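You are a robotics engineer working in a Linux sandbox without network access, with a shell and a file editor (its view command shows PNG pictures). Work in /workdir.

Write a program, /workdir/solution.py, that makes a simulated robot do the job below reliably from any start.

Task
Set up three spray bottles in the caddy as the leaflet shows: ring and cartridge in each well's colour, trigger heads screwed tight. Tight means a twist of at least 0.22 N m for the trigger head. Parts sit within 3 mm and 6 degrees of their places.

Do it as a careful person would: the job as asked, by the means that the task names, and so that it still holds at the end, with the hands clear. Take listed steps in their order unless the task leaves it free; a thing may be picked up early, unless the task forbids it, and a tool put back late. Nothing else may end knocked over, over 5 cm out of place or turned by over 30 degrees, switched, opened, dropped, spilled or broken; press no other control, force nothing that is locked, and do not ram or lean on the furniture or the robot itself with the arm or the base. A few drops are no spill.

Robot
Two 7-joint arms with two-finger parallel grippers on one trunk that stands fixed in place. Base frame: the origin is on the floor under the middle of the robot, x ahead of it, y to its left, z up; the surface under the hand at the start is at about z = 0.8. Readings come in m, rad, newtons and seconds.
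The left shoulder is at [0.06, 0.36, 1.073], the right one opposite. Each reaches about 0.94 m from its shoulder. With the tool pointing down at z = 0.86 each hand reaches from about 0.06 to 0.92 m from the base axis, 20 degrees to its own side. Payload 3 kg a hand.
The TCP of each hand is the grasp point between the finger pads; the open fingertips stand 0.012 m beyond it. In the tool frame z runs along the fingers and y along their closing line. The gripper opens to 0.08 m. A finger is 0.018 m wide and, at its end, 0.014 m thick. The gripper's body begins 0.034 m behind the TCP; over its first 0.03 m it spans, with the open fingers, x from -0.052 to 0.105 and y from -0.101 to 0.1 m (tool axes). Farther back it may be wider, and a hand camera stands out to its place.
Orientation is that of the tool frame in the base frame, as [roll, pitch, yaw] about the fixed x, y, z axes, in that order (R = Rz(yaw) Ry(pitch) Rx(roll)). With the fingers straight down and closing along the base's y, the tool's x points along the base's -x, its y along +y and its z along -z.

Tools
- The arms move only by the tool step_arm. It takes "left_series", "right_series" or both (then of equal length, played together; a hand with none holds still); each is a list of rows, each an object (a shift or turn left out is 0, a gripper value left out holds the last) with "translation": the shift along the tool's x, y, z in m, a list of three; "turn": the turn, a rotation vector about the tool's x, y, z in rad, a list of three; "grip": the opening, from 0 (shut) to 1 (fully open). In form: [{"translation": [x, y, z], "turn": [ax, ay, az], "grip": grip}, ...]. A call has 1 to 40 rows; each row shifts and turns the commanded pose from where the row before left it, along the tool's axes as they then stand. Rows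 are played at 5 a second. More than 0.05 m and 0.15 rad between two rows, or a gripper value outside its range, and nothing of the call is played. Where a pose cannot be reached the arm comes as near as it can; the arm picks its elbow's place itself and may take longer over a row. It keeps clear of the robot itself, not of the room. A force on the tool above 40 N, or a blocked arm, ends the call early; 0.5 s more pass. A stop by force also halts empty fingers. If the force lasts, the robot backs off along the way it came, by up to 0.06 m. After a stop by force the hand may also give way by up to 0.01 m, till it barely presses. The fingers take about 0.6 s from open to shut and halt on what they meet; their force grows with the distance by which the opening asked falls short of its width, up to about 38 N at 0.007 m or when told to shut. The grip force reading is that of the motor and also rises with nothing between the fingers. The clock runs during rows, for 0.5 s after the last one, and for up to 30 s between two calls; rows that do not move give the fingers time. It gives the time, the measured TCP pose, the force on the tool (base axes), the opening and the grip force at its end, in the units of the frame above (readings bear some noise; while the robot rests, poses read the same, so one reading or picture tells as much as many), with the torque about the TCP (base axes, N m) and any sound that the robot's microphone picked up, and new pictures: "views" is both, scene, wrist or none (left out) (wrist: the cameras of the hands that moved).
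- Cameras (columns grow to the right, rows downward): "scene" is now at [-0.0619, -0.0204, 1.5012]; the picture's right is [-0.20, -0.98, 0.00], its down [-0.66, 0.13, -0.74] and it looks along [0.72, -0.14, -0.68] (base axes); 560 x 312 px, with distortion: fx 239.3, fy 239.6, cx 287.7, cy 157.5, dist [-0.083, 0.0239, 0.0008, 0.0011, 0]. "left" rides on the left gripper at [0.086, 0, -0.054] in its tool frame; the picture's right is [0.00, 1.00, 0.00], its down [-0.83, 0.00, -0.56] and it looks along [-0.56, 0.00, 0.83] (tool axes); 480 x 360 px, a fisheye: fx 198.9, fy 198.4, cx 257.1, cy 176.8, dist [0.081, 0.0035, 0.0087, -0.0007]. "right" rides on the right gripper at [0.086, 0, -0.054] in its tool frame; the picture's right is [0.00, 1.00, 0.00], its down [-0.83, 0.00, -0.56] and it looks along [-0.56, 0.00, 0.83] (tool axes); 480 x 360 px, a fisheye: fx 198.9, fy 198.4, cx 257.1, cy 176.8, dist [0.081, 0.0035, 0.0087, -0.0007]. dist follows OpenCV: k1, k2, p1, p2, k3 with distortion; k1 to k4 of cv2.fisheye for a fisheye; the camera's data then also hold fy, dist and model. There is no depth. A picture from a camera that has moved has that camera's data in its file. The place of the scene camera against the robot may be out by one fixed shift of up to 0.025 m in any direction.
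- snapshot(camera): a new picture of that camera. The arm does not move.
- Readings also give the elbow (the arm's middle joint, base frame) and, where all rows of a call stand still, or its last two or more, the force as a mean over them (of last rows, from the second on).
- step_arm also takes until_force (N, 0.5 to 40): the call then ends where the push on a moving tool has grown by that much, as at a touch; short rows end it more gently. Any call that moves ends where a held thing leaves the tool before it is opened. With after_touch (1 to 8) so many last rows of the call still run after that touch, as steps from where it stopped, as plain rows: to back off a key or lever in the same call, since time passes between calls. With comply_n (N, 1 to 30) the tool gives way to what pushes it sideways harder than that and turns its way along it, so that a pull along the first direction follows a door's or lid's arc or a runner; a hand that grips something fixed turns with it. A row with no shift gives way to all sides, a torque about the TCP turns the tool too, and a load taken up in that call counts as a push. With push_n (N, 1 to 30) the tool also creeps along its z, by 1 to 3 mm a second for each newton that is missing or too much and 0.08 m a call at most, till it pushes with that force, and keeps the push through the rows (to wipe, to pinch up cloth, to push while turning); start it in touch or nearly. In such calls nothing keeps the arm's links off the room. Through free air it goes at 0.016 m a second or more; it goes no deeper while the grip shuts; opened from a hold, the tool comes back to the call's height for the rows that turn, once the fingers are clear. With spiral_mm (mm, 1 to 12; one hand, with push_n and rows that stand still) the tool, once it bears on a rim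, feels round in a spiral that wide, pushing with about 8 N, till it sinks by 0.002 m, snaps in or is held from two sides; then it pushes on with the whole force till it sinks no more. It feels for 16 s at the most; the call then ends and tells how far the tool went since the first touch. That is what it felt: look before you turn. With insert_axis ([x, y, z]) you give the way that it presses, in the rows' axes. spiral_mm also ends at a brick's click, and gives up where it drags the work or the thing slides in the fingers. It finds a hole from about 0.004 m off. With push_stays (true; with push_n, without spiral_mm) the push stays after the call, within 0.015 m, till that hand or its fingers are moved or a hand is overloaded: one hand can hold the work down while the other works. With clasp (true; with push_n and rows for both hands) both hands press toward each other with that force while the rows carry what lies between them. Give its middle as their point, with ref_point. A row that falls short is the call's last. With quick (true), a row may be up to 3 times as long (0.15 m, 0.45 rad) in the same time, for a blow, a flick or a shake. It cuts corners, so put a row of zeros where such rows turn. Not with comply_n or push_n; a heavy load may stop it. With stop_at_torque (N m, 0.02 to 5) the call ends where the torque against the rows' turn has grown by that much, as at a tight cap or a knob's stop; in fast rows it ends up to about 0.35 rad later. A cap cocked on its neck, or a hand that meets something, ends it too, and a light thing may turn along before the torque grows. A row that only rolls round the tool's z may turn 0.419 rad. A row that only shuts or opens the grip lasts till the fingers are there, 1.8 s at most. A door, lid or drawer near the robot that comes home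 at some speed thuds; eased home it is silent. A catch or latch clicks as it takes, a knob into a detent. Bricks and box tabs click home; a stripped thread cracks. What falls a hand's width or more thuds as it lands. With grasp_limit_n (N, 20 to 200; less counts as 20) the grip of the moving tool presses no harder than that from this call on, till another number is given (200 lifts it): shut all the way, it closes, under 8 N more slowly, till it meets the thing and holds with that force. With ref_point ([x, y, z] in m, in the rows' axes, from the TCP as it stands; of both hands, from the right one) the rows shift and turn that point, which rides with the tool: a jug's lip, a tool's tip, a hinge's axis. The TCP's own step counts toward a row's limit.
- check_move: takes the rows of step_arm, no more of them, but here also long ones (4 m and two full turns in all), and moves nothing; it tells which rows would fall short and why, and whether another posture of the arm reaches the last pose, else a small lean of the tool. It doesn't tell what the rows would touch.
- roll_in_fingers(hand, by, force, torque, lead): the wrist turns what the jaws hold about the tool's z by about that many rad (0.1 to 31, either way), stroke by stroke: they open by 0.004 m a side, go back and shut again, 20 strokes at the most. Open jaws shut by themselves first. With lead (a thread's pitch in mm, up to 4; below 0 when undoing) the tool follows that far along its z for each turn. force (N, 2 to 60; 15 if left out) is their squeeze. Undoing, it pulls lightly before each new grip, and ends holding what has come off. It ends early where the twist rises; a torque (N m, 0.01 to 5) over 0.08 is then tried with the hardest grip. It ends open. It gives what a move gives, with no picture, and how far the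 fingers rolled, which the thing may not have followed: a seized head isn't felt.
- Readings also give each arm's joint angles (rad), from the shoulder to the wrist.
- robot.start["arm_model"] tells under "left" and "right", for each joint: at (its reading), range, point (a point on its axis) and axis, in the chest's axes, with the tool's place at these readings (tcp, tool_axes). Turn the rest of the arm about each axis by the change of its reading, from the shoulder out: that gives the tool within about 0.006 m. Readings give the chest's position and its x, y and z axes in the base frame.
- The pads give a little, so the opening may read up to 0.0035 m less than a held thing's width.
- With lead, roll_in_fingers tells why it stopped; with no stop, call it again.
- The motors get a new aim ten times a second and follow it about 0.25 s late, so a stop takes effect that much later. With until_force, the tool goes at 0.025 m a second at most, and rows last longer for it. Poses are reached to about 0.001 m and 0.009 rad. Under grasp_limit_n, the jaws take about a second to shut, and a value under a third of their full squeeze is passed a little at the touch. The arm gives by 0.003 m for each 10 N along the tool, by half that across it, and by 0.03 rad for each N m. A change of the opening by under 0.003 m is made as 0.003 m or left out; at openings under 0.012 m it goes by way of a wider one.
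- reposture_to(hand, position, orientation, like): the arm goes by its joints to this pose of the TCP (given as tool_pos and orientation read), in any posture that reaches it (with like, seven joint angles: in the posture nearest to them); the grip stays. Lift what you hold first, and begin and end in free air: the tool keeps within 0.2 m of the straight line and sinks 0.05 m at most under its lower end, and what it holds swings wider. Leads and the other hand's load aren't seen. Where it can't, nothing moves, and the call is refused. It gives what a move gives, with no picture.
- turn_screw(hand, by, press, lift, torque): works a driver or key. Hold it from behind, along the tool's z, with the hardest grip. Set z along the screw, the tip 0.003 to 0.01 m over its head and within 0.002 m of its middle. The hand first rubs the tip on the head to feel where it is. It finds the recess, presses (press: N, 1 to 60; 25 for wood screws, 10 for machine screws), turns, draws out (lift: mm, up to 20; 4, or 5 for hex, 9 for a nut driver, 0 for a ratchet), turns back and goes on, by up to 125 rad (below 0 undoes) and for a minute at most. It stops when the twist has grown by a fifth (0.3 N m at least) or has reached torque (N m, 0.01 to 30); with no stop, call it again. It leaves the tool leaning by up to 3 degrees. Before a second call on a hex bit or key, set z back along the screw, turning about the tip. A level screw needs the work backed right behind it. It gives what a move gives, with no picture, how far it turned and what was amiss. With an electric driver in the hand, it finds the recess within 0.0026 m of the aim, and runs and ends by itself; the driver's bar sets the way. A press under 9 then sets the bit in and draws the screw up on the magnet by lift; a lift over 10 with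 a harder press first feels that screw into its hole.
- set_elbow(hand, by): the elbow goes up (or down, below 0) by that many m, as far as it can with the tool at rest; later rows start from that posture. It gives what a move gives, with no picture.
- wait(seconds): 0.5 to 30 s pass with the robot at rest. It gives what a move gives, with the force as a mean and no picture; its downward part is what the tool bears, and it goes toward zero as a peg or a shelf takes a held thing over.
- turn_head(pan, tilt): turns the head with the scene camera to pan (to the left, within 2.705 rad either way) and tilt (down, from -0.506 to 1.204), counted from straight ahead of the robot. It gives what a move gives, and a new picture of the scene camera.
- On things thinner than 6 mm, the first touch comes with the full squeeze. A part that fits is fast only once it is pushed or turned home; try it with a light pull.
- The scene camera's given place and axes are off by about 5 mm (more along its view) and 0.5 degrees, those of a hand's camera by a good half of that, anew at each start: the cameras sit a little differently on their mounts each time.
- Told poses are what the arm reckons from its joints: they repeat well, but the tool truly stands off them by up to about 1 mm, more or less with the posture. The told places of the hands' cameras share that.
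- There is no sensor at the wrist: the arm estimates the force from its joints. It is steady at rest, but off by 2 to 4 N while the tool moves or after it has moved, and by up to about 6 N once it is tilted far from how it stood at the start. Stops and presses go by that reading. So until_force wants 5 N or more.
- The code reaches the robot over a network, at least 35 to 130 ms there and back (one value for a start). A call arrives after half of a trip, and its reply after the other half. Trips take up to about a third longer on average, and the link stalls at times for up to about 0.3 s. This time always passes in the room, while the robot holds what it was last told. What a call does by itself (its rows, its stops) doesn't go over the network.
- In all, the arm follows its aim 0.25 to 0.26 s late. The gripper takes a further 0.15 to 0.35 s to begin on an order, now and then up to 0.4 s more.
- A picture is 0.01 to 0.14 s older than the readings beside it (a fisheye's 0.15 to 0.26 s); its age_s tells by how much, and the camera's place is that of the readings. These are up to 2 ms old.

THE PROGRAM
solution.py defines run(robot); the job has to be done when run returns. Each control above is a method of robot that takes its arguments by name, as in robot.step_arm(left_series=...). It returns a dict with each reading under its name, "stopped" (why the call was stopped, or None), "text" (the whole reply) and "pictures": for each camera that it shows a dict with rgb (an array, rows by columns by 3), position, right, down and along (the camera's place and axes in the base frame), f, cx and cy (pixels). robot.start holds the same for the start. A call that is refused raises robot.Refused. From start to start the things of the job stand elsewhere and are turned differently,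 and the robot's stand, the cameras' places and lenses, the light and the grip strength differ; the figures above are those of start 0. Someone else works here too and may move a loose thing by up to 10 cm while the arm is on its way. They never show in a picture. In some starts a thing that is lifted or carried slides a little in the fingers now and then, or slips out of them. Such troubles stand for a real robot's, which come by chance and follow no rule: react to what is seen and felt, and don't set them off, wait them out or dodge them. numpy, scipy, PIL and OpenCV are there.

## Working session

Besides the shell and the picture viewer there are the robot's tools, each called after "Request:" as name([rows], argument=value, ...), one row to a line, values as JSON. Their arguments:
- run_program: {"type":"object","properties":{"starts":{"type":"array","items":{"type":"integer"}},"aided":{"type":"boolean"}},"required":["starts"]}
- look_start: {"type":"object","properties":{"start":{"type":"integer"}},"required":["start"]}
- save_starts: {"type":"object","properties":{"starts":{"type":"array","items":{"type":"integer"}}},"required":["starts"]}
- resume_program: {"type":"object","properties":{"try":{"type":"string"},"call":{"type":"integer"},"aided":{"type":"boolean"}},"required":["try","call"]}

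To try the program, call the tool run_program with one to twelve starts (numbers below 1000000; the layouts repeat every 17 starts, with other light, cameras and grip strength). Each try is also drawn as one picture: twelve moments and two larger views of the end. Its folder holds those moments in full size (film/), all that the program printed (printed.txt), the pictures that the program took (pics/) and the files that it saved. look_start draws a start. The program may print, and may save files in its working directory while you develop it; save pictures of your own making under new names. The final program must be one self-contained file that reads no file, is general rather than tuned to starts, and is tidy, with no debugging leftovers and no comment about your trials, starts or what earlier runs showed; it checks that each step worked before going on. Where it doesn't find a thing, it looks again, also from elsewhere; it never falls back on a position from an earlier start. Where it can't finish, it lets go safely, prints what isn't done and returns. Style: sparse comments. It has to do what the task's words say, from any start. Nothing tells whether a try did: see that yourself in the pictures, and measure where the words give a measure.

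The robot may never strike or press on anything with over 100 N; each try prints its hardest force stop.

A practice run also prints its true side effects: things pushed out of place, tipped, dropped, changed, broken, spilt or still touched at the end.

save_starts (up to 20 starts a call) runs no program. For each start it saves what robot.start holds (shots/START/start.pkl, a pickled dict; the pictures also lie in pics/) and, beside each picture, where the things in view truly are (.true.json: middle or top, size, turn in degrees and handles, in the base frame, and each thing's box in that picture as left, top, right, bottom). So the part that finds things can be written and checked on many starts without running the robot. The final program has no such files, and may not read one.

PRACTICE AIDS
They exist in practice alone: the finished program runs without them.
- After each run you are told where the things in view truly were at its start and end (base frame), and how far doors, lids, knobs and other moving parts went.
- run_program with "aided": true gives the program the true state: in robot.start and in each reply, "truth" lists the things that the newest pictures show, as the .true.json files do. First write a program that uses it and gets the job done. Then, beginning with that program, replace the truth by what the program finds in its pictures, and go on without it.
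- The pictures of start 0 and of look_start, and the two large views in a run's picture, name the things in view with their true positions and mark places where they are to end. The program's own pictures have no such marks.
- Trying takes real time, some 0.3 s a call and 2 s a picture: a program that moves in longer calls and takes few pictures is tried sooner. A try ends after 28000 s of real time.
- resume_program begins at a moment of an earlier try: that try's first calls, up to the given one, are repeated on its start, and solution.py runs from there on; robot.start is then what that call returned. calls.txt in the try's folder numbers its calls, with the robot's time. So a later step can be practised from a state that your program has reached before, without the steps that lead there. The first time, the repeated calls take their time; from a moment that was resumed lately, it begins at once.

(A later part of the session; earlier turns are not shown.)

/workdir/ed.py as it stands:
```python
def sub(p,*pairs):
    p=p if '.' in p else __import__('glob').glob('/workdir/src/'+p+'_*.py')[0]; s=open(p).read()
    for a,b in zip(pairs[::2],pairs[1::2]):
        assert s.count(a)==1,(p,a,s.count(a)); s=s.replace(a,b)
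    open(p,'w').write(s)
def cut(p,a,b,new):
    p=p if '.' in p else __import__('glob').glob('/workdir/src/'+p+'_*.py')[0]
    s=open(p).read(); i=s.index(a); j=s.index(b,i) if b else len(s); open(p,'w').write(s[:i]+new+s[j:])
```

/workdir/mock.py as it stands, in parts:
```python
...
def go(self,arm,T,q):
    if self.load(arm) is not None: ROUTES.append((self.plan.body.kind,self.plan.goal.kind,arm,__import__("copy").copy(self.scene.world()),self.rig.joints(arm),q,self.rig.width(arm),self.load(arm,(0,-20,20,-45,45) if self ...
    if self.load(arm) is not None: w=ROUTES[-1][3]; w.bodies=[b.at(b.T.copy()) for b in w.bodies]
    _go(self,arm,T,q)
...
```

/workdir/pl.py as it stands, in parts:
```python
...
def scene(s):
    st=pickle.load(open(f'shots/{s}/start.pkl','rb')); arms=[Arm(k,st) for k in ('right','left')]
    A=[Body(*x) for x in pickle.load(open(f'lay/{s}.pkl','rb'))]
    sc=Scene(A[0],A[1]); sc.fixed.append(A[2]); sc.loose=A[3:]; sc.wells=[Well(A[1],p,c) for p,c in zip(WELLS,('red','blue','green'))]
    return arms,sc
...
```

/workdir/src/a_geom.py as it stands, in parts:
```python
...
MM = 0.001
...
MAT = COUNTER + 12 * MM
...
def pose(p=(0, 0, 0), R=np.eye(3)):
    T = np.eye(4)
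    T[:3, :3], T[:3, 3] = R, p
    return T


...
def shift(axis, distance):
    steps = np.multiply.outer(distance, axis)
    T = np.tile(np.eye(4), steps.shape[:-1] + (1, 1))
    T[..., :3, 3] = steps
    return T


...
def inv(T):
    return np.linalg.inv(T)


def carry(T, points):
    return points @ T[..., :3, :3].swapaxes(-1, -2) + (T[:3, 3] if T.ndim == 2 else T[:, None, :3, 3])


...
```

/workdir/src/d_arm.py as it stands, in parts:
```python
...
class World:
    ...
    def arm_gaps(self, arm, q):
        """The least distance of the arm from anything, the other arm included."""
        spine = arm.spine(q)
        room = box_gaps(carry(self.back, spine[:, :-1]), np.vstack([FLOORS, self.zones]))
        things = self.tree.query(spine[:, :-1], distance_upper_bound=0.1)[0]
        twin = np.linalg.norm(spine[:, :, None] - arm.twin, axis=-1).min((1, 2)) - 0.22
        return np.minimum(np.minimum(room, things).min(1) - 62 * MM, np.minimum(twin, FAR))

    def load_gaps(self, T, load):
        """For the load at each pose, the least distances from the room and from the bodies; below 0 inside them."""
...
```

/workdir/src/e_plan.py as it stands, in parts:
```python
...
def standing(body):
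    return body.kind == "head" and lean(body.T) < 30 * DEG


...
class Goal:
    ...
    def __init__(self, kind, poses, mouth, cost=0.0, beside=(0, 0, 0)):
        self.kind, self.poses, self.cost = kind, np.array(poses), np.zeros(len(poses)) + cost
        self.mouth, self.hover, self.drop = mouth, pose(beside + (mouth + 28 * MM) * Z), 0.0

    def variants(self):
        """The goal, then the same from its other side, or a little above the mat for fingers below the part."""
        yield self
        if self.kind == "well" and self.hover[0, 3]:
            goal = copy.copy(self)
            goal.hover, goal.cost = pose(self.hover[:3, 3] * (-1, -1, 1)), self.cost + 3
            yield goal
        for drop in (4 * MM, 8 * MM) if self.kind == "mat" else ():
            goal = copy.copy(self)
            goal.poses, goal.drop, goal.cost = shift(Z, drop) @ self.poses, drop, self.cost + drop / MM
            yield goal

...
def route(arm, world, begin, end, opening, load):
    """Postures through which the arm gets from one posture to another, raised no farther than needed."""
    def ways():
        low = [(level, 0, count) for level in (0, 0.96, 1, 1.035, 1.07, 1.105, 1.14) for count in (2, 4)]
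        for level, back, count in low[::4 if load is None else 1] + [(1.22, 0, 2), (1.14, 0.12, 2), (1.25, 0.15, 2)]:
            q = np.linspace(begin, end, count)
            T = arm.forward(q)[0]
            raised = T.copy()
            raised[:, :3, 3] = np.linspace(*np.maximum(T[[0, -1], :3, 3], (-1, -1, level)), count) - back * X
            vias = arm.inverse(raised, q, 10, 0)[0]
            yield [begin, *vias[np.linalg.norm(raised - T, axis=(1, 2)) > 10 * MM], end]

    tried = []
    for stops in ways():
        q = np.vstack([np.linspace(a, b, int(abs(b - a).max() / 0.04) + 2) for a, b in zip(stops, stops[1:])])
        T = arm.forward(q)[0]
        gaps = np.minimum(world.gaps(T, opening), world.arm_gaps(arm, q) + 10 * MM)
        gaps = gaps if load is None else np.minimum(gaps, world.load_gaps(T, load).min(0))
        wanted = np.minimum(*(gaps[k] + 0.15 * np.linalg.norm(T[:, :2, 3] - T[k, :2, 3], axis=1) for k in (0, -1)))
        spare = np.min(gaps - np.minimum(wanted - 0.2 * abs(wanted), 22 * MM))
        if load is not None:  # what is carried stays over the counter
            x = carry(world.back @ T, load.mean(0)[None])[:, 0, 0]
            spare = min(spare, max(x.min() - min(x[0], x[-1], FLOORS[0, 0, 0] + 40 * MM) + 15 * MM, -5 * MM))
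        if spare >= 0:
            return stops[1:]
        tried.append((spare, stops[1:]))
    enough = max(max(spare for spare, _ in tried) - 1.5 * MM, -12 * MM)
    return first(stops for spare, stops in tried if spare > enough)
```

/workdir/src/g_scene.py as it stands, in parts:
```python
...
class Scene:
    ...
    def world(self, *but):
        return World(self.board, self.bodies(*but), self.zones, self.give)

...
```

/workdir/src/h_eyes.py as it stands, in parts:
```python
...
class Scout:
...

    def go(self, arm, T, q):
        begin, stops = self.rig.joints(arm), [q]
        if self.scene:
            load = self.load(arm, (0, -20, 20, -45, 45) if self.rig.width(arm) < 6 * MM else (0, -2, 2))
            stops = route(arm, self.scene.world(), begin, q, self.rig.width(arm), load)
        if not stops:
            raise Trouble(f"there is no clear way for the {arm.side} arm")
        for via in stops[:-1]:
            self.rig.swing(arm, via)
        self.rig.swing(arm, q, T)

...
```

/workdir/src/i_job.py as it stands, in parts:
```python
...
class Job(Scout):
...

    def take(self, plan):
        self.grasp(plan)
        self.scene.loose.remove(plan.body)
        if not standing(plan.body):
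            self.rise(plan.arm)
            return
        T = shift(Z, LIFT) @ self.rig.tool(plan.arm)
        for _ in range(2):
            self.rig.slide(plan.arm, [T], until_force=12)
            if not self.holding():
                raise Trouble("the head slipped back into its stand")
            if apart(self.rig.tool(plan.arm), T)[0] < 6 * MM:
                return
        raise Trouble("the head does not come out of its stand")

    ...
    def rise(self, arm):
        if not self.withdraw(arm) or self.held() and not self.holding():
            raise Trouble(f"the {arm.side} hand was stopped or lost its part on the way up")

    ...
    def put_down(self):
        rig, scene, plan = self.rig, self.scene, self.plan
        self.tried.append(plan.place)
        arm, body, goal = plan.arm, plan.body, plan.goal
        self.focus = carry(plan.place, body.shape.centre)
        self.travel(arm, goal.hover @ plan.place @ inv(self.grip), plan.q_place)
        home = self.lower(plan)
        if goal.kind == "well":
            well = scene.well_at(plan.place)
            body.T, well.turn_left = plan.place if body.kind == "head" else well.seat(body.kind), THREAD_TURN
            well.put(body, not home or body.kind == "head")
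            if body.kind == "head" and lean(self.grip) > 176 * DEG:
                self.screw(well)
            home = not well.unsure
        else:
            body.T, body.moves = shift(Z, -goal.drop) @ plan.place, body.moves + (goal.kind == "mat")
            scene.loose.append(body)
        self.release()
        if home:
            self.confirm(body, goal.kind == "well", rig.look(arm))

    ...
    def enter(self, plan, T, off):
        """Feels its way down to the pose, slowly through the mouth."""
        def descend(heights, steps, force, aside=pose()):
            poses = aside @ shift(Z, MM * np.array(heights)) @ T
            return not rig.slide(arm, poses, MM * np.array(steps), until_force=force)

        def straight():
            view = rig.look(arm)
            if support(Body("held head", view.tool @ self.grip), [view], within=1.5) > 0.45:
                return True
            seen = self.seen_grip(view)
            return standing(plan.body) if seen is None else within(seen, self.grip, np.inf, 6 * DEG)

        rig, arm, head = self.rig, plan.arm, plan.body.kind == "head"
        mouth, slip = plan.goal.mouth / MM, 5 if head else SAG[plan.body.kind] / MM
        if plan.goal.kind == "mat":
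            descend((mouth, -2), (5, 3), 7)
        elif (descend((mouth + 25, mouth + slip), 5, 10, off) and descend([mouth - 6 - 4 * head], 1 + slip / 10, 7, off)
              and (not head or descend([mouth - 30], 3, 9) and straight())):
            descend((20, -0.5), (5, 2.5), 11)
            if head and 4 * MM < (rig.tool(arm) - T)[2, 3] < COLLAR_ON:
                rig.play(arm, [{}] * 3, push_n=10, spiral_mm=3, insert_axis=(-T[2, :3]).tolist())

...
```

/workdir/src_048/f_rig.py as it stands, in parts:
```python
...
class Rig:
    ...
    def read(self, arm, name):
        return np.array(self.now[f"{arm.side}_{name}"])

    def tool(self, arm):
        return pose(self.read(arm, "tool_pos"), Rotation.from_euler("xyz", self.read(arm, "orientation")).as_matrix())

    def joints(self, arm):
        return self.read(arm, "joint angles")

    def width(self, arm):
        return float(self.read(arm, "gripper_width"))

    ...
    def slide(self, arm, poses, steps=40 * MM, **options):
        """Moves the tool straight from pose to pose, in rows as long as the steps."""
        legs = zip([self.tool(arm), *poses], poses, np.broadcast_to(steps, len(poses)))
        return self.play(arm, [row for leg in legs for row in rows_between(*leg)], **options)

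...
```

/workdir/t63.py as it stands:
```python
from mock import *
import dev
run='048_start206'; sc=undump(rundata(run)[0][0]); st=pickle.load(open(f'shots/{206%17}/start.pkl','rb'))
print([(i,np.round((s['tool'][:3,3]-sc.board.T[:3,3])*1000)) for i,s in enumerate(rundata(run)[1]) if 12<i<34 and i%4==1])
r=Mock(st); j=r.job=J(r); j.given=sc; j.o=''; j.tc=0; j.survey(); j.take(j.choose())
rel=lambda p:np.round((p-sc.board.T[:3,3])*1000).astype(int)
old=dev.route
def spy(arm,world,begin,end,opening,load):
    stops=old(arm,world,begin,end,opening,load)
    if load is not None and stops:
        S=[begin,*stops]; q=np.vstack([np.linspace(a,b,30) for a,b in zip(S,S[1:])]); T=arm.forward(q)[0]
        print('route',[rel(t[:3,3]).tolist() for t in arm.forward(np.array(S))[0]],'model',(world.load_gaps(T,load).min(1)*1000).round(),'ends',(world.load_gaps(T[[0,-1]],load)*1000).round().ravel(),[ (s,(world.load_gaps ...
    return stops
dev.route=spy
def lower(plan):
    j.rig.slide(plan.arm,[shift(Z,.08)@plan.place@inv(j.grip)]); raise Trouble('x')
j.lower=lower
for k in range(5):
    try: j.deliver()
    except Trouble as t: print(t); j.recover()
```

```bash
cd /workdir; cat > e60.py <<'E'
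from ed import *
sub('e','''        self.mouth, self.hover, self.drop = mouth, pose(beside + (mouth + 28 * MM) * Z), 0.0
''','''        self.mouth, self.beside, self.drop = mouth, np.array(beside), 0.0

    @property
    def hover(self):
        return pose(self.beside + (self.mouth + 28 * MM) * Z)
''','''        if self.kind == "well" and self.hover[0, 3]:
            goal = copy.copy(self)
            goal.hover, goal.cost = pose(self.hover[:3, 3] * (-1, -1, 1)), self.cost + 3
''','''        if self.kind == "well" and self.beside.any():
            goal = copy.copy(self)
            goal.beside, goal.cost = -self.beside, self.cost + 3
''','''        gaps = np.minimum(world.gaps(T, opening), world.arm_gaps(arm, q) + 10 * MM)
        gaps = gaps if load is None else np.minimum(gaps, world.load_gaps(T, load).min(0))
        wanted = np.minimum(*(gaps[k] + 0.15 * np.linalg.norm(T[:, :2, 3] - T[k, :2, 3], axis=1) for k in (0, -1)))
''','''        gaps = np.minimum(world.gaps(T, opening), world.arm_gaps(arm, q) + 10 * MM)[None]
        gaps = gaps if load is None else np.minimum(gaps, world.load_gaps(T, load))
        wanted = np.minimum(*(gaps[:, [k]] + 0.15 * np.linalg.norm((T - T[k])[:, :2, 3], axis=1) for k in (0, -1)))
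''')
sub('h','''    def go(self, arm, T, q):
        begin, stops = self.rig.joints(arm), [q]
        if self.scene:
            load = self.load(arm, (0, -20, 20, -45, 45) if self.rig.width(arm) < 6 * MM else (0, -2, 2))
            stops = route(arm, self.scene.world(), begin, q, self.rig.width(arm), load)
''','''    def sweep(self, arm):
        """The room that the load may take up: held by something thin, it can swing far."""
        return self.load(arm, (0, -20, 20, -42, 42, -70, 70) if self.rig.width(arm) < 6 * MM else (0, -2, 2))

    def go(self, arm, T, q):
        begin, stops = self.rig.joints(arm), [q]
        if self.scene:
            stops = route(arm, self.scene.world(), begin, q, self.rig.width(arm), self.sweep(arm))
''')
sub('i','''        if not standing(plan.body):
            self.rise(plan.arm)
            return
''','''        if not standing(plan.body):
            self.rise(plan.arm)
            T = self.rig.tool(plan.arm)
            if (short := self.dip(T) + 15 * MM) > 0:
                self.rig.slide(plan.arm, [shift(Z, short) @ T], 5 * MM, until_force=10)
            return
''','''    def take(self, plan):
''','''    def dip(self, T):
        """How far below the mat the load could hang with the tool at the pose."""
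        return MAT - carry(T, self.sweep(self.plan.arm))[:, 2].min()

    def take(self, plan):
''','''        self.focus = carry(plan.place, body.shape.centre)
''','''        self.focus = carry(plan.place, body.shape.centre)
        if goal.kind == "mat":
            goal.mouth = max(goal.mouth, self.dip(plan.place @ inv(self.grip)))
''','''            descend((mouth, -2), (5, 3), 7)
''','''            if not descend((mouth, -2), (5, 3), 7) and (rig.tool(arm) - T)[2, 3] > 8 * MM:
                descend([-2], 3, 7)
''')
E
python e60.py; python - <<'E'
import re
s=open('/workdir/mock.py').read()
s=s.replace("self.load(arm,(0,-20,20,-45,45) if self.rig.width(arm)<.006 else (0,-2,2))","self.sweep(arm)"); open('/workdir/mock.py','w').write(s)
E
OMP_NUM_THREADS=1 python t63.py | head -3; cat t49.py; for s in 212 208 213; do echo == $s; grep -B4 -A1 "TROUBLE" runs/048_start$s/log.txt | cut -c1-200; done
```

```text
[(13, array([-122., -136.,  129.])), (17, array([ 140., -237.,  121.])), (21, array([-160.,  137.,  120.])), (25, array([-188.,  292.,  120.])), (29, array([ 91., 107., 210.])), (33, array([ 20.,   1., 250.]))]
route [[164, 40, 126], [44, 40, 328], [-28, -283, 328], [92, -283, 169]] model [-7. -6.] ends [-7. 32.  3. 18.] [(-47, [6.0, -7.0]), (47, [79.0, 25.0])]
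x
from dev import *
import collections
R=[r for s in range(17) for r in pickle.load(open(f'lay/routes{s}.pkl','rb'))]
S=collections.defaultdict(list); t0=time.time()
for kind,goal,arm,(bT,bs),a,b,w,load,l0 in R:
    world=World(Body('board',bT),[Body(*x) for x in bs]); st=route(arm,world,a,b,w,load)
    if not st: print('none',kind,goal); continue
    st=[a]+st; q=np.vstack([np.linspace(u,v,int(abs(v-u).max()/.04)+2) for u,v in zip(st,st[1:])]); P=carry(world.back@arm.forward(q)[0],l0)
    low=P[...,2].min(1); x=P[...,0].mean(1); S[kind,goal].append((low.max()*1000,low.mean()*1000,max(low[0],low[-1])*1000,(x<-.16).mean()*100,len(st)-1,sum(abs(v-u).max() for u,v in zip(st,st[1:]))))
for k,v in sorted(S.items()):
    v=np.array(v); print(k,len(v),'max',np.percentile(v[:,0],(25,50,75,90,100)).round(),'mean %.0f ends %.0f edge%% %.0f stops %.1f len %.1f'%tuple(v[:,1:].mean(0)))
print(time.time()-t0)
for kind,goal,arm,(bT,bs),a,b,w,load,l0 in R:
    world=World(Body('board',bT),[Body(*x) for x in bs]); st=[a]+route(arm,world,a,b,w,load)
    q=np.vstack([np.linspace(u,v,int(abs(v-u).max()/.04)+2) for u,v in zip(st,st[1:])]); P=carry(world.back@arm.forward(q)[0],l0)
    if P[...,2].min(1).max()>(.185 if kind!='head' else .27):
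        T=world.back@arm.forward(np.array(st))[0]; print(kind,goal,arm.side[0],f'{P[...,2].min(1).max()*1000:.0f} w{w*1000:.0f}','z',(T[:,2,3]*1000).round(),'xy',(T[[0,-1],:2,3]*1000).round().ravel(),'dq',(b-a).round(1))
== 212
[140 263s c43] PLAN red ring [-120  -50    6] -> well [-34  99  91] right cost 8 rough False w44 o58 z16 tilt 15/15
[145 269s c43]   track red ring #26 s0.72 d[ 0.6 -0.1] -0.0 err[ 0.4 -0.5  0.3] tilt 0/0 yaw 108.0
[146 269s c43]   stop: step_arm stopped in row 15 (right hand): F; the
[146 273s c43]   slide off [-2.9 -1.7 10.4] [-0.1  0.  -0.2] [0.4 1.4 1.3]
[146 273s c43] TROUBLE the hand met something on its way to the red ring
[161 296s c47] FOUND hH[ 74 154]t102:0.83 rC[ 154 -226]t1:0.80 hH[-141  158]t102:0.80 gC[  -2 -337]t1:0.80 hH[-107   75]t102:0.76 bC[  40 -419]t87:0.67 rR[-104  -77]t0:0.74 missing [] fixed 2
--
[221 406s c52]   track red cartridge #39 s0.62 d[-0.3 -0.2] 0.0 err[-0.4 -0.2 -0.3] tilt 0/0 yaw 110.0
[221 406s c52] PLAN blue cartridge [  40 -419    0] -> well [-35  -1  89] right cost 9 rough False w28 o42 z49 tilt 12/75
[225 413s c52]   track blue cartridge #40 s0.55 d[0.6 2.3] 0.9 err[-0.1  1.1 -0.4] tilt 87/86 yaw -178.0
[230 423s c52]   stop: reposture_to stopped (right hand): the held thing left the tool; the commanded pose is now the measured heard: thud
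[230 426s c52] TROUBLE the right arm did not get there (stopped (right hand): the held thing left the tool; the commanded pose is now the measured one)
[246 451s c55] FOUND hH[ 74 154]t102:0.83 hH[-142  158]t102:0.80 hH[-107   75]t102:0.76 bC[  11 -225]t83:0.63 missing [] fixed 2
--
[259 478s c58]   stop: step_arm stopped in row 15 (right hand): F; the
[259 482s c58]   slide off [ 0.  -0.2  3.3] [-0.2  0.   0.4] [-1.2  3.  -0.2]
[259 482s c58]   enter left 1.3 w25.8 err[-2.5 -1.1 -0.2] tilt 0/9 yaw 138.0
[263 488s c58]   track blue cartridge #47 s0.29 d[4.5 4.2] 0.6 err[-2.8  4.   0.3] tilt 0/0 yaw 140.0
[263 488s c58] TROUBLE the blue cartridge is not where it was put
[280 520s c59] FOUND hH[ 74 154]t102:0.83 hH[-142  158]t102:0.80 hH[-107   75]t102:0.76 bC[  56 -310]t0:0.68 missing [] fixed 2
--
[417 899s c275]   track head #72 s0.46 d[0.2 2.3] -0.4 err[ 1.6  2.6 -1. ] tilt 0/0 yaw -103.0
[417 899s c275] PLAN head [ 104 -114   81] -> well [ -34 -101   18] right cost 3 rough False w21 o44 z149 tilt 0/0
[423 911s c275]   track head #73 s0.69 d[-1.3 -2.6] 1.9 err[ 0.3  0.  -1. ] tilt 0/0 yaw -103.0
[427 924s c275]   stop: reposture_to stopped (right hand): the held thing left the tool; the commanded pose is now the measured heard: thud
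[427 927s c275] TROUBLE the right arm did not get there (stopped (right hand): the held thing left the tool; the commanded pose is now the measured one)
[442 952s c347] FOUND hH[-107   75]t102:0.76 missing ['head'] fixed 2
--
[597 1403s c632] PLAN head [ 19 167  29] -> mat [-127  130   39] left cost 16 rough True w4 o11 z71 tilt 16/55
[602 1421s c632]   track head #111 s0.87 d[0.1 0.3] -0.5 err[ 0.4 -0.5  0.9] tilt 82/82 yaw -180.0
[603 1421s c632]   stop: step_arm stopped in row 14 (left hand): F; the 
[603 1425s c632]   slide off [-0.6  2.7  7.8] [ 0.1 -0.2  0. ] [ 2.5 -1.3  1.3]
[603 1425s c632] TROUBLE the hand met something on its way to the head
[621 1457s c634] FOUND hH[ 20 168]t82:0.81 missing [] fixed 2
== 208
[52 112s c46]   track head #11 s0.77 d[-0.1  0.1] 0.3 err[-0.9  0.6  0.5] tilt 100/100 yaw -179.0
[55 115s c46]   track head #12 s0.78 d[ 0. -0.] 0.3 err[-0.8  0.5  0.5] tilt 100/100 yaw -179.0
[58 123s c49]   stop: step_arm stopped in row 7 (right hand): F; the 
[58 128s c49]   slide off [  41.5   -2.8 -133.1] [-0.1 -0.3 -0.4] [-0.2 -1.5  0.2]
[58 128s c49] TROUBLE the right hand was stopped or lost its part on the way up
[61 146s c51]   slide off [ 2.5 -2.4  0.8] [-0.1  0.   0.1] [ 0.1  0.3 -2.8]
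--
[140 306s c58]   track bottle #26 s0.69 d[0.2 0.7] -0.0 err[-0.1 -0.  -0.3] tilt 0/0 yaw -90.0
[140 306s c58]   track bottle #26 s0.69 d[0. 0.] -0.0 err[-0.1 -0.  -0.3] tilt 0/0 yaw -90.0
[140 306s c59] PLAN green ring [  21 -371    6] -> well [-35 -99  91] right cost 3 rough False w44 o58 z14 tilt 0/0
[146 315s c59]   track green ring #27 s0.83 d[0. 0.] -0.0 err[0.4 0.4 0.2] tilt 0/0 yaw -119.0
[149 322s c59] TROUBLE the fingers missed the green ring
[164 346s c61] FOUND bR[  56 -166]t0:0.85 rC[-126 -332]t0:0.82 rR[-155 -189]t0:0.84 hH[-114  -14]t101:0.82 bC[ -44 -371]t0:0.82 hH[ -4 371]t105:0.81 gC[ 124 -263]t0:0.79 hH[ -62 -205]t101:0.77 gR[ 105
== 213
[82 171s c40] PLAN bottle [101  81  58] -> well [-35 -99   4] right cost 4 rough False w49 o66 z82 tilt 0/0
[87 186s c40]   track bottle #17 s0.74 d[0.4 0.1] -1.1 err[ 0.3 -0.3 -0.4] tilt 0/0 yaw -139.0
[90 191s c44]   stop: step_arm stopped in row 30 (right hand): the held thing left the tool; the commanded pose is now th heard: thud
[90 202s c44]   slide off [ 0.4 -0.1 -0.2] [0. 0. 0.] [-2.5 -0.6  1.2]
[90 202s c44] TROUBLE the right hand was stopped or lost its part on the way up
[108 235s c46]   track bottle #21 s0.63 d[-0.1  0. ] 0.0 err[ 0.5 -0.4 -0.6] tilt 0/0 yaw 1.0
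--
[204 418s c54] PLAN red cartridge [ -95 -299   25] -> well [-35 100  88] right cost 2 rough False w28 o42 z48 tilt 0/0
[207 423s c54]   track red cartridge #37 s0.74 d[-0.2 -0.4] 0.0 err[-0.3 -0.5  0.3] tilt 0/0 yaw -95.0
[210 429s c54]   stop: step_arm stopped in row 15 (right hand): the held thing left the tool; the commanded pose is now th
[210 432s c54]   slide off [-0.1  0.1  0.3] [-0. -0. -0.] [-0.3 -1.1  0.6]
[210 432s c54] TROUBLE the right hand was stopped or lost its part on the way up
[226 459s c56] FOUND hH[ 124 -189]t115:0.84 bC[130 -86]t1:0.82 hH[  52 -410]t89:0.78 hH[-148  -12]t107:0.76 rC[ -95 -299]t0:0.81 missing [] fixed 2
```

```bash
cd /workdir; ls; wc -l src/*.py; free -m; ps aux --sort=-%cpu | head -5
```

```text
__pycache__
ba.log
ba.pkl
ba.py
ba2.pkl
both.sh
build.sh
dev.py
dev_old.py
dims.py
e1.py
e46.py
e47.py
e48.py
e49.py
e50.py
e51.py
e52.py
e53.py
e54.py
e55.py
e56.py
e57.py
e58.py
e59.py
e60.py
ed.py
ex
fin.py
final_033.py
final_045.py
hook.py
lay
m1.log
m14.txt
m2.log
m4.txt
mk.py
mk2.py
mock.py
mont.py
o1.txt
pics
pl.py
probe13.pkl
probe6.pkl
probe8.pkl
resume.txt
route1.pkl
route7.pkl
rp.py
runs
sh.py
shots
solution.py
src
src_022
src_023
src_028
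src_029
src_032
src_042
src_044
src_045
src_048
start0
t1.py
t10.py
t11.py
t12.py
t13.py
t14.py
t15.py
t16.py
t17.py
t18.py
t19.py
t2.py
t20.py
t21.py
t22.py
t23.py
t24.pkl
t24.py
t25.py
t26.py
t27.py
t28.py
t29.py
t3.py
t30.py
t31.py
t32.py
t33.py
t34.py
t35.py
t36.py
t37.py
t38.py
t39.py
t4.py
t40.py
t41.py
t42.py
t43.py
t44.py
t45.py
t46.py
t47.py
t48.py
t49.py
t5.py
t50.py
t51.py
t52.py
t53.py
t54.py
t55.py
t56.py
t57.py
t58.py
t59.py
t6.py
t60.py
t61.py
t62.py
t63.py
t7.py
t8.py
t9.py
tl.py
tr.py
unused.py
v
vw.py
   288 src/a_geom.py
   206 src/b_vision.py
   279 src/c_search.py
   181 src/d_arm.py
   440 src/e_plan.py
    97 src/f_rig.py
   109 src/g_scene.py
   239 src/h_eyes.py
   478 src/i_job.py
  2317 total
               total        used        free      shared  buff/cache   available
Mem:            3984         276        3769          13         126        3708
Swap:              0           0           0
USER       PID %CPU %MEM    VSZ   RSS TTY      STAT START   TIME COMMAND
root        51  1.3  0.0      0     0 ?        S    06:59   5:47 [kswapd0]
root         1  0.5  0.3  65888 13788 ?        S<Ll 06:59   2:10 /process_api --firecracker-init --addr 0.0.0.0:2024 --max-ws-buffer-size 32768 --block-local-connections --log-vsock-port 5002 --control-vsock-port 5001 --listen-vsock-port 2024 --tcp-readiness-only --auth-required
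root      6658  0.2  0.0      0     0 ?        I    13:22   0:06 [kdamond.0]
```

```bash
cd /workdir; cat mock.py | head -80; cat build.sh; cat t49.py
```

```text
from pl import *
import warnings,traceback
class Mock:
    class Refused(Exception): pass
    def __init__(s,start):
        s.start=start; s.now={k:v for k,v in start.items() if k not in('pictures',)}; s.A={k:Arm(k,start) for k in('left','right')}; s.n=0; s.short=0; s.bad=set()
    def set(s,h,q):
        T=s.A[h].forward(q[None])[0][0]; s.now[h+'_joint angles']=q; s.now[h+'_tool_pos']=T[:3,3]; s.now[h+'_orientation']=Rotation.from_matrix(T[:3,:3]).as_euler('xyz')
    def out(s,stop=None): s.n+=1; return dict(s.now,stopped=stop)
    def reposture_to(s,hand,position,orientation,like): s.set(hand,np.array(like)); return s.out()
    def wait(s,seconds): return s.out()
    def step_arm(s,**k):
        h='left' if 'left_series' in k else 'right'; a=s.A[h]; q=np.array(s.now[h+'_joint angles']); T=a.forward(q[None])[0][0]
        for i,r in enumerate(k[h+'_series']):
            t,w=np.array(r.get('translation',[0,0,0.])),np.array(r.get('turn',[0,0,0.]))
            assert np.linalg.norm(t)<=.05 and np.linalg.norm(w)<=(.419 if not w[:2].any() and not t.any() else .15),r
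            T=T@twist(np.r_[t,w])
            if 'grip' in r: assert 0<=r['grip']<=1; s.now[h+'_gripper_width']=r['grip']*.08 or s.job.plan.width-.0015
            if t.any(): q,e=a.inverse(T[None],q[None],5,0); q=q[0]; s.short=max(s.short,e[0]); e[0]>.002 and s.bad.add(' '.join(f.name for f in traceback.extract_stack()[-6:-3])+' '+s.job.plan.body.name)
            else: q=q+np.eye(7)[6]*w[2]
        s.set(h,q); return s.out('torque' if 'stop_at_torque' in k and abs(k[h+'_series'][0]['turn'][2])<.06 else None)
class J(Job):
    def survey(self):
        for arm in self.arms: self.park(arm)
        self.scene=self.given; self.scene.zones=[]; self.views_all_over()
    def sighted(self,body,*a):
        b=body.at(body.T); b.score=1; return b
    def sits(self,*a): return True
    def seen_grip(self,*a): return self.grip
    def aim(self,*a): pass
    def anchored(self,plan,view): return plan.place
    def follow_caddy(self,*a): pass
    def tighten(self,arm): return True
    def review(self,around=None): self.views_all_over() if around is None else self.views_around(around)
    def choose(self):
        t=time.time(); p=super().choose(); self.tc+=time.time()-t; T,P=p.pick@p.hold,p.place@p.shut
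        rel=lambda x:'(%d,%d)'%tuple((x-self.scene.board.T[:3,3])[:2]*1000)
        if p.goal.kind!='well' or p.cost>12: self.o+=f' {p.body.name[0]}{p.body.kind[0].upper()}{rel(p.body.centre)}>{p.goal.kind[0]}{rel(p.place[:3,3]) if p.goal.kind=="mat" else "" if p.goal.kind=="well" else "PN"[bool((p.place-self.scene.board.T)[0,3]<.05)]}{p.arm.side[0]}{"R%d"%(p.width*1000) if p.rough else ""} c{p.cost:.0f}'+(f'g{g*1000:.1f};' if not standing(p.body) and (g:=p.least_gap(self.scene.world(p.body)))<.0049 else ';')
        return p
_st=J.step
def st(self,d):
    try: _st(self,d)
    except Trouble: raise
    except Exception: print(traceback.format_exc()[-500:]); raise
J.step=st
Rig.look=lambda self,arm:None
_en=J.enter
def en(self,*a):
    global support; old=support; import dev; dev.support=lambda *a,**k:1
    try: return _en(self,*a)
    finally: dev.support=old
J.enter=en; Rig.look=lambda self,arm:type('V',(),dict(tool=self.tool(arm)))
ROUTES=[]
_go=J.go
def go(self,arm,T,q):
    if self.load(arm) is not None: ROUTES.append((self.plan.body.kind,self.plan.goal.kind,arm,__import__("copy").copy(self.scene.world()),self.rig.joints(arm),q,self.rig.width(arm),self.sweep(arm),self.load(arm)))
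    if self.load(arm) is not None: w=ROUTES[-1][3]; w.bodies=[b.at(b.T.copy()) for b in w.bodies]
    _go(self,arm,T,q)
J.go=go
warnings.simplefilter('ignore')
if __name__=='__main__':
  for s in map(int,sys.argv[1:]):
    arms,sc=scene(s); r=Mock(pickle.load(open(f'shots/{s}/start.pkl','rb'))); j=r.job=J(r); j.given=sc; j.o=''; j.tc=0; t=time.time()
    import io,contextlib; f=io.StringIO()
    with contextlib.redirect_stdout(f):
        try: j.run()
        except Exception: print(traceback.format_exc()[-700:])
    pickle.dump([(*r[:3],(r[3].bodies[0].T,[(b.name,b.T.copy()) for b in r[3].bodies[1:]]),*r[4:]) for r in ROUTES],open(f'lay/routes{s}.pkl','wb')); ROUTES.clear()
    L=f.getvalue().strip().split('\n'); L=list(dict.fromkeys(L))
    print(f'== {s} calls {r.n} short {r.short*1000:.1f} {r.bad or ""} {time.time()-t:.0f}s ({j.tc:.0f})',j.o,'|'.join(L).replace('All three bottles are set up.','OK'),flush=True)
cd /workdir; cat src/*.py > solution.py; [ "$1" = final ] || cat hook.py >> solution.py; python -m py_compile solution.py
from dev import *
import collections
R=[r for s in range(17) for r in pickle.load(open(f'lay/routes{s}.pkl','rb'))]
S=collections.defaultdict(list); t0=time.time()
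for kind,goal,arm,(bT,bs),a,b,w,load,l0 in R:
    world=World(Body('board',bT),[Body(*x) for x in bs]); st=route(arm,world,a,b,w,load)
    if not st: print('none',kind,goal); continue
    st=[a]+st; q=np.vstack([np.linspace(u,v,int(abs(v-u).max()/.04)+2) for u,v in zip(st,st[1:])]); P=carry(world.back@arm.forward(q)[0],l0)
    low=P[...,2].min(1); x=P[...,0].mean(1); S[kind,goal].append((low.max()*1000,low.mean()*1000,max(low[0],low[-1])*1000,(x<-.16).mean()*100,len(st)-1,sum(abs(v-u).max() for u,v in zip(st,st[1:]))))
for k,v in sorted(S.items()):
    v=np.array(v); print(k,len(v),'max',np.percentile(v[:,0],(25,50,75,90,100)).round(),'mean %.0f ends %.0f edge%% %.0f stops %.1f len %.1f'%tuple(v[:,1:].mean(0)))
print(time.time()-t0)
for kind,goal,arm,(bT,bs),a,b,w,load,l0 in R:
    world=World(Body('board',bT),[Body(*x) for x in bs]); st=[a]+route(arm,world,a,b,w,load)
    q=np.vstack([np.linspace(u,v,int(abs(v-u).max()/.04)+2) for u,v in zip(st,st[1:])]); P=carry(world.back@arm.forward(q)[0],l0)
    if P[...,2].min(1).max()>(.185 if kind!='head' else .27):
        T=world.back@arm.forward(np.array(st))[0]; print(kind,goal,arm.side[0],f'{P[...,2].min(1).max()*1000:.0f} w{w*1000:.0f}','z',(T[:,2,3]*1000).round(),'xy',(T[[0,-1],:2,3]*1000).round().ravel(),'dq',(b-a).round(1))
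```

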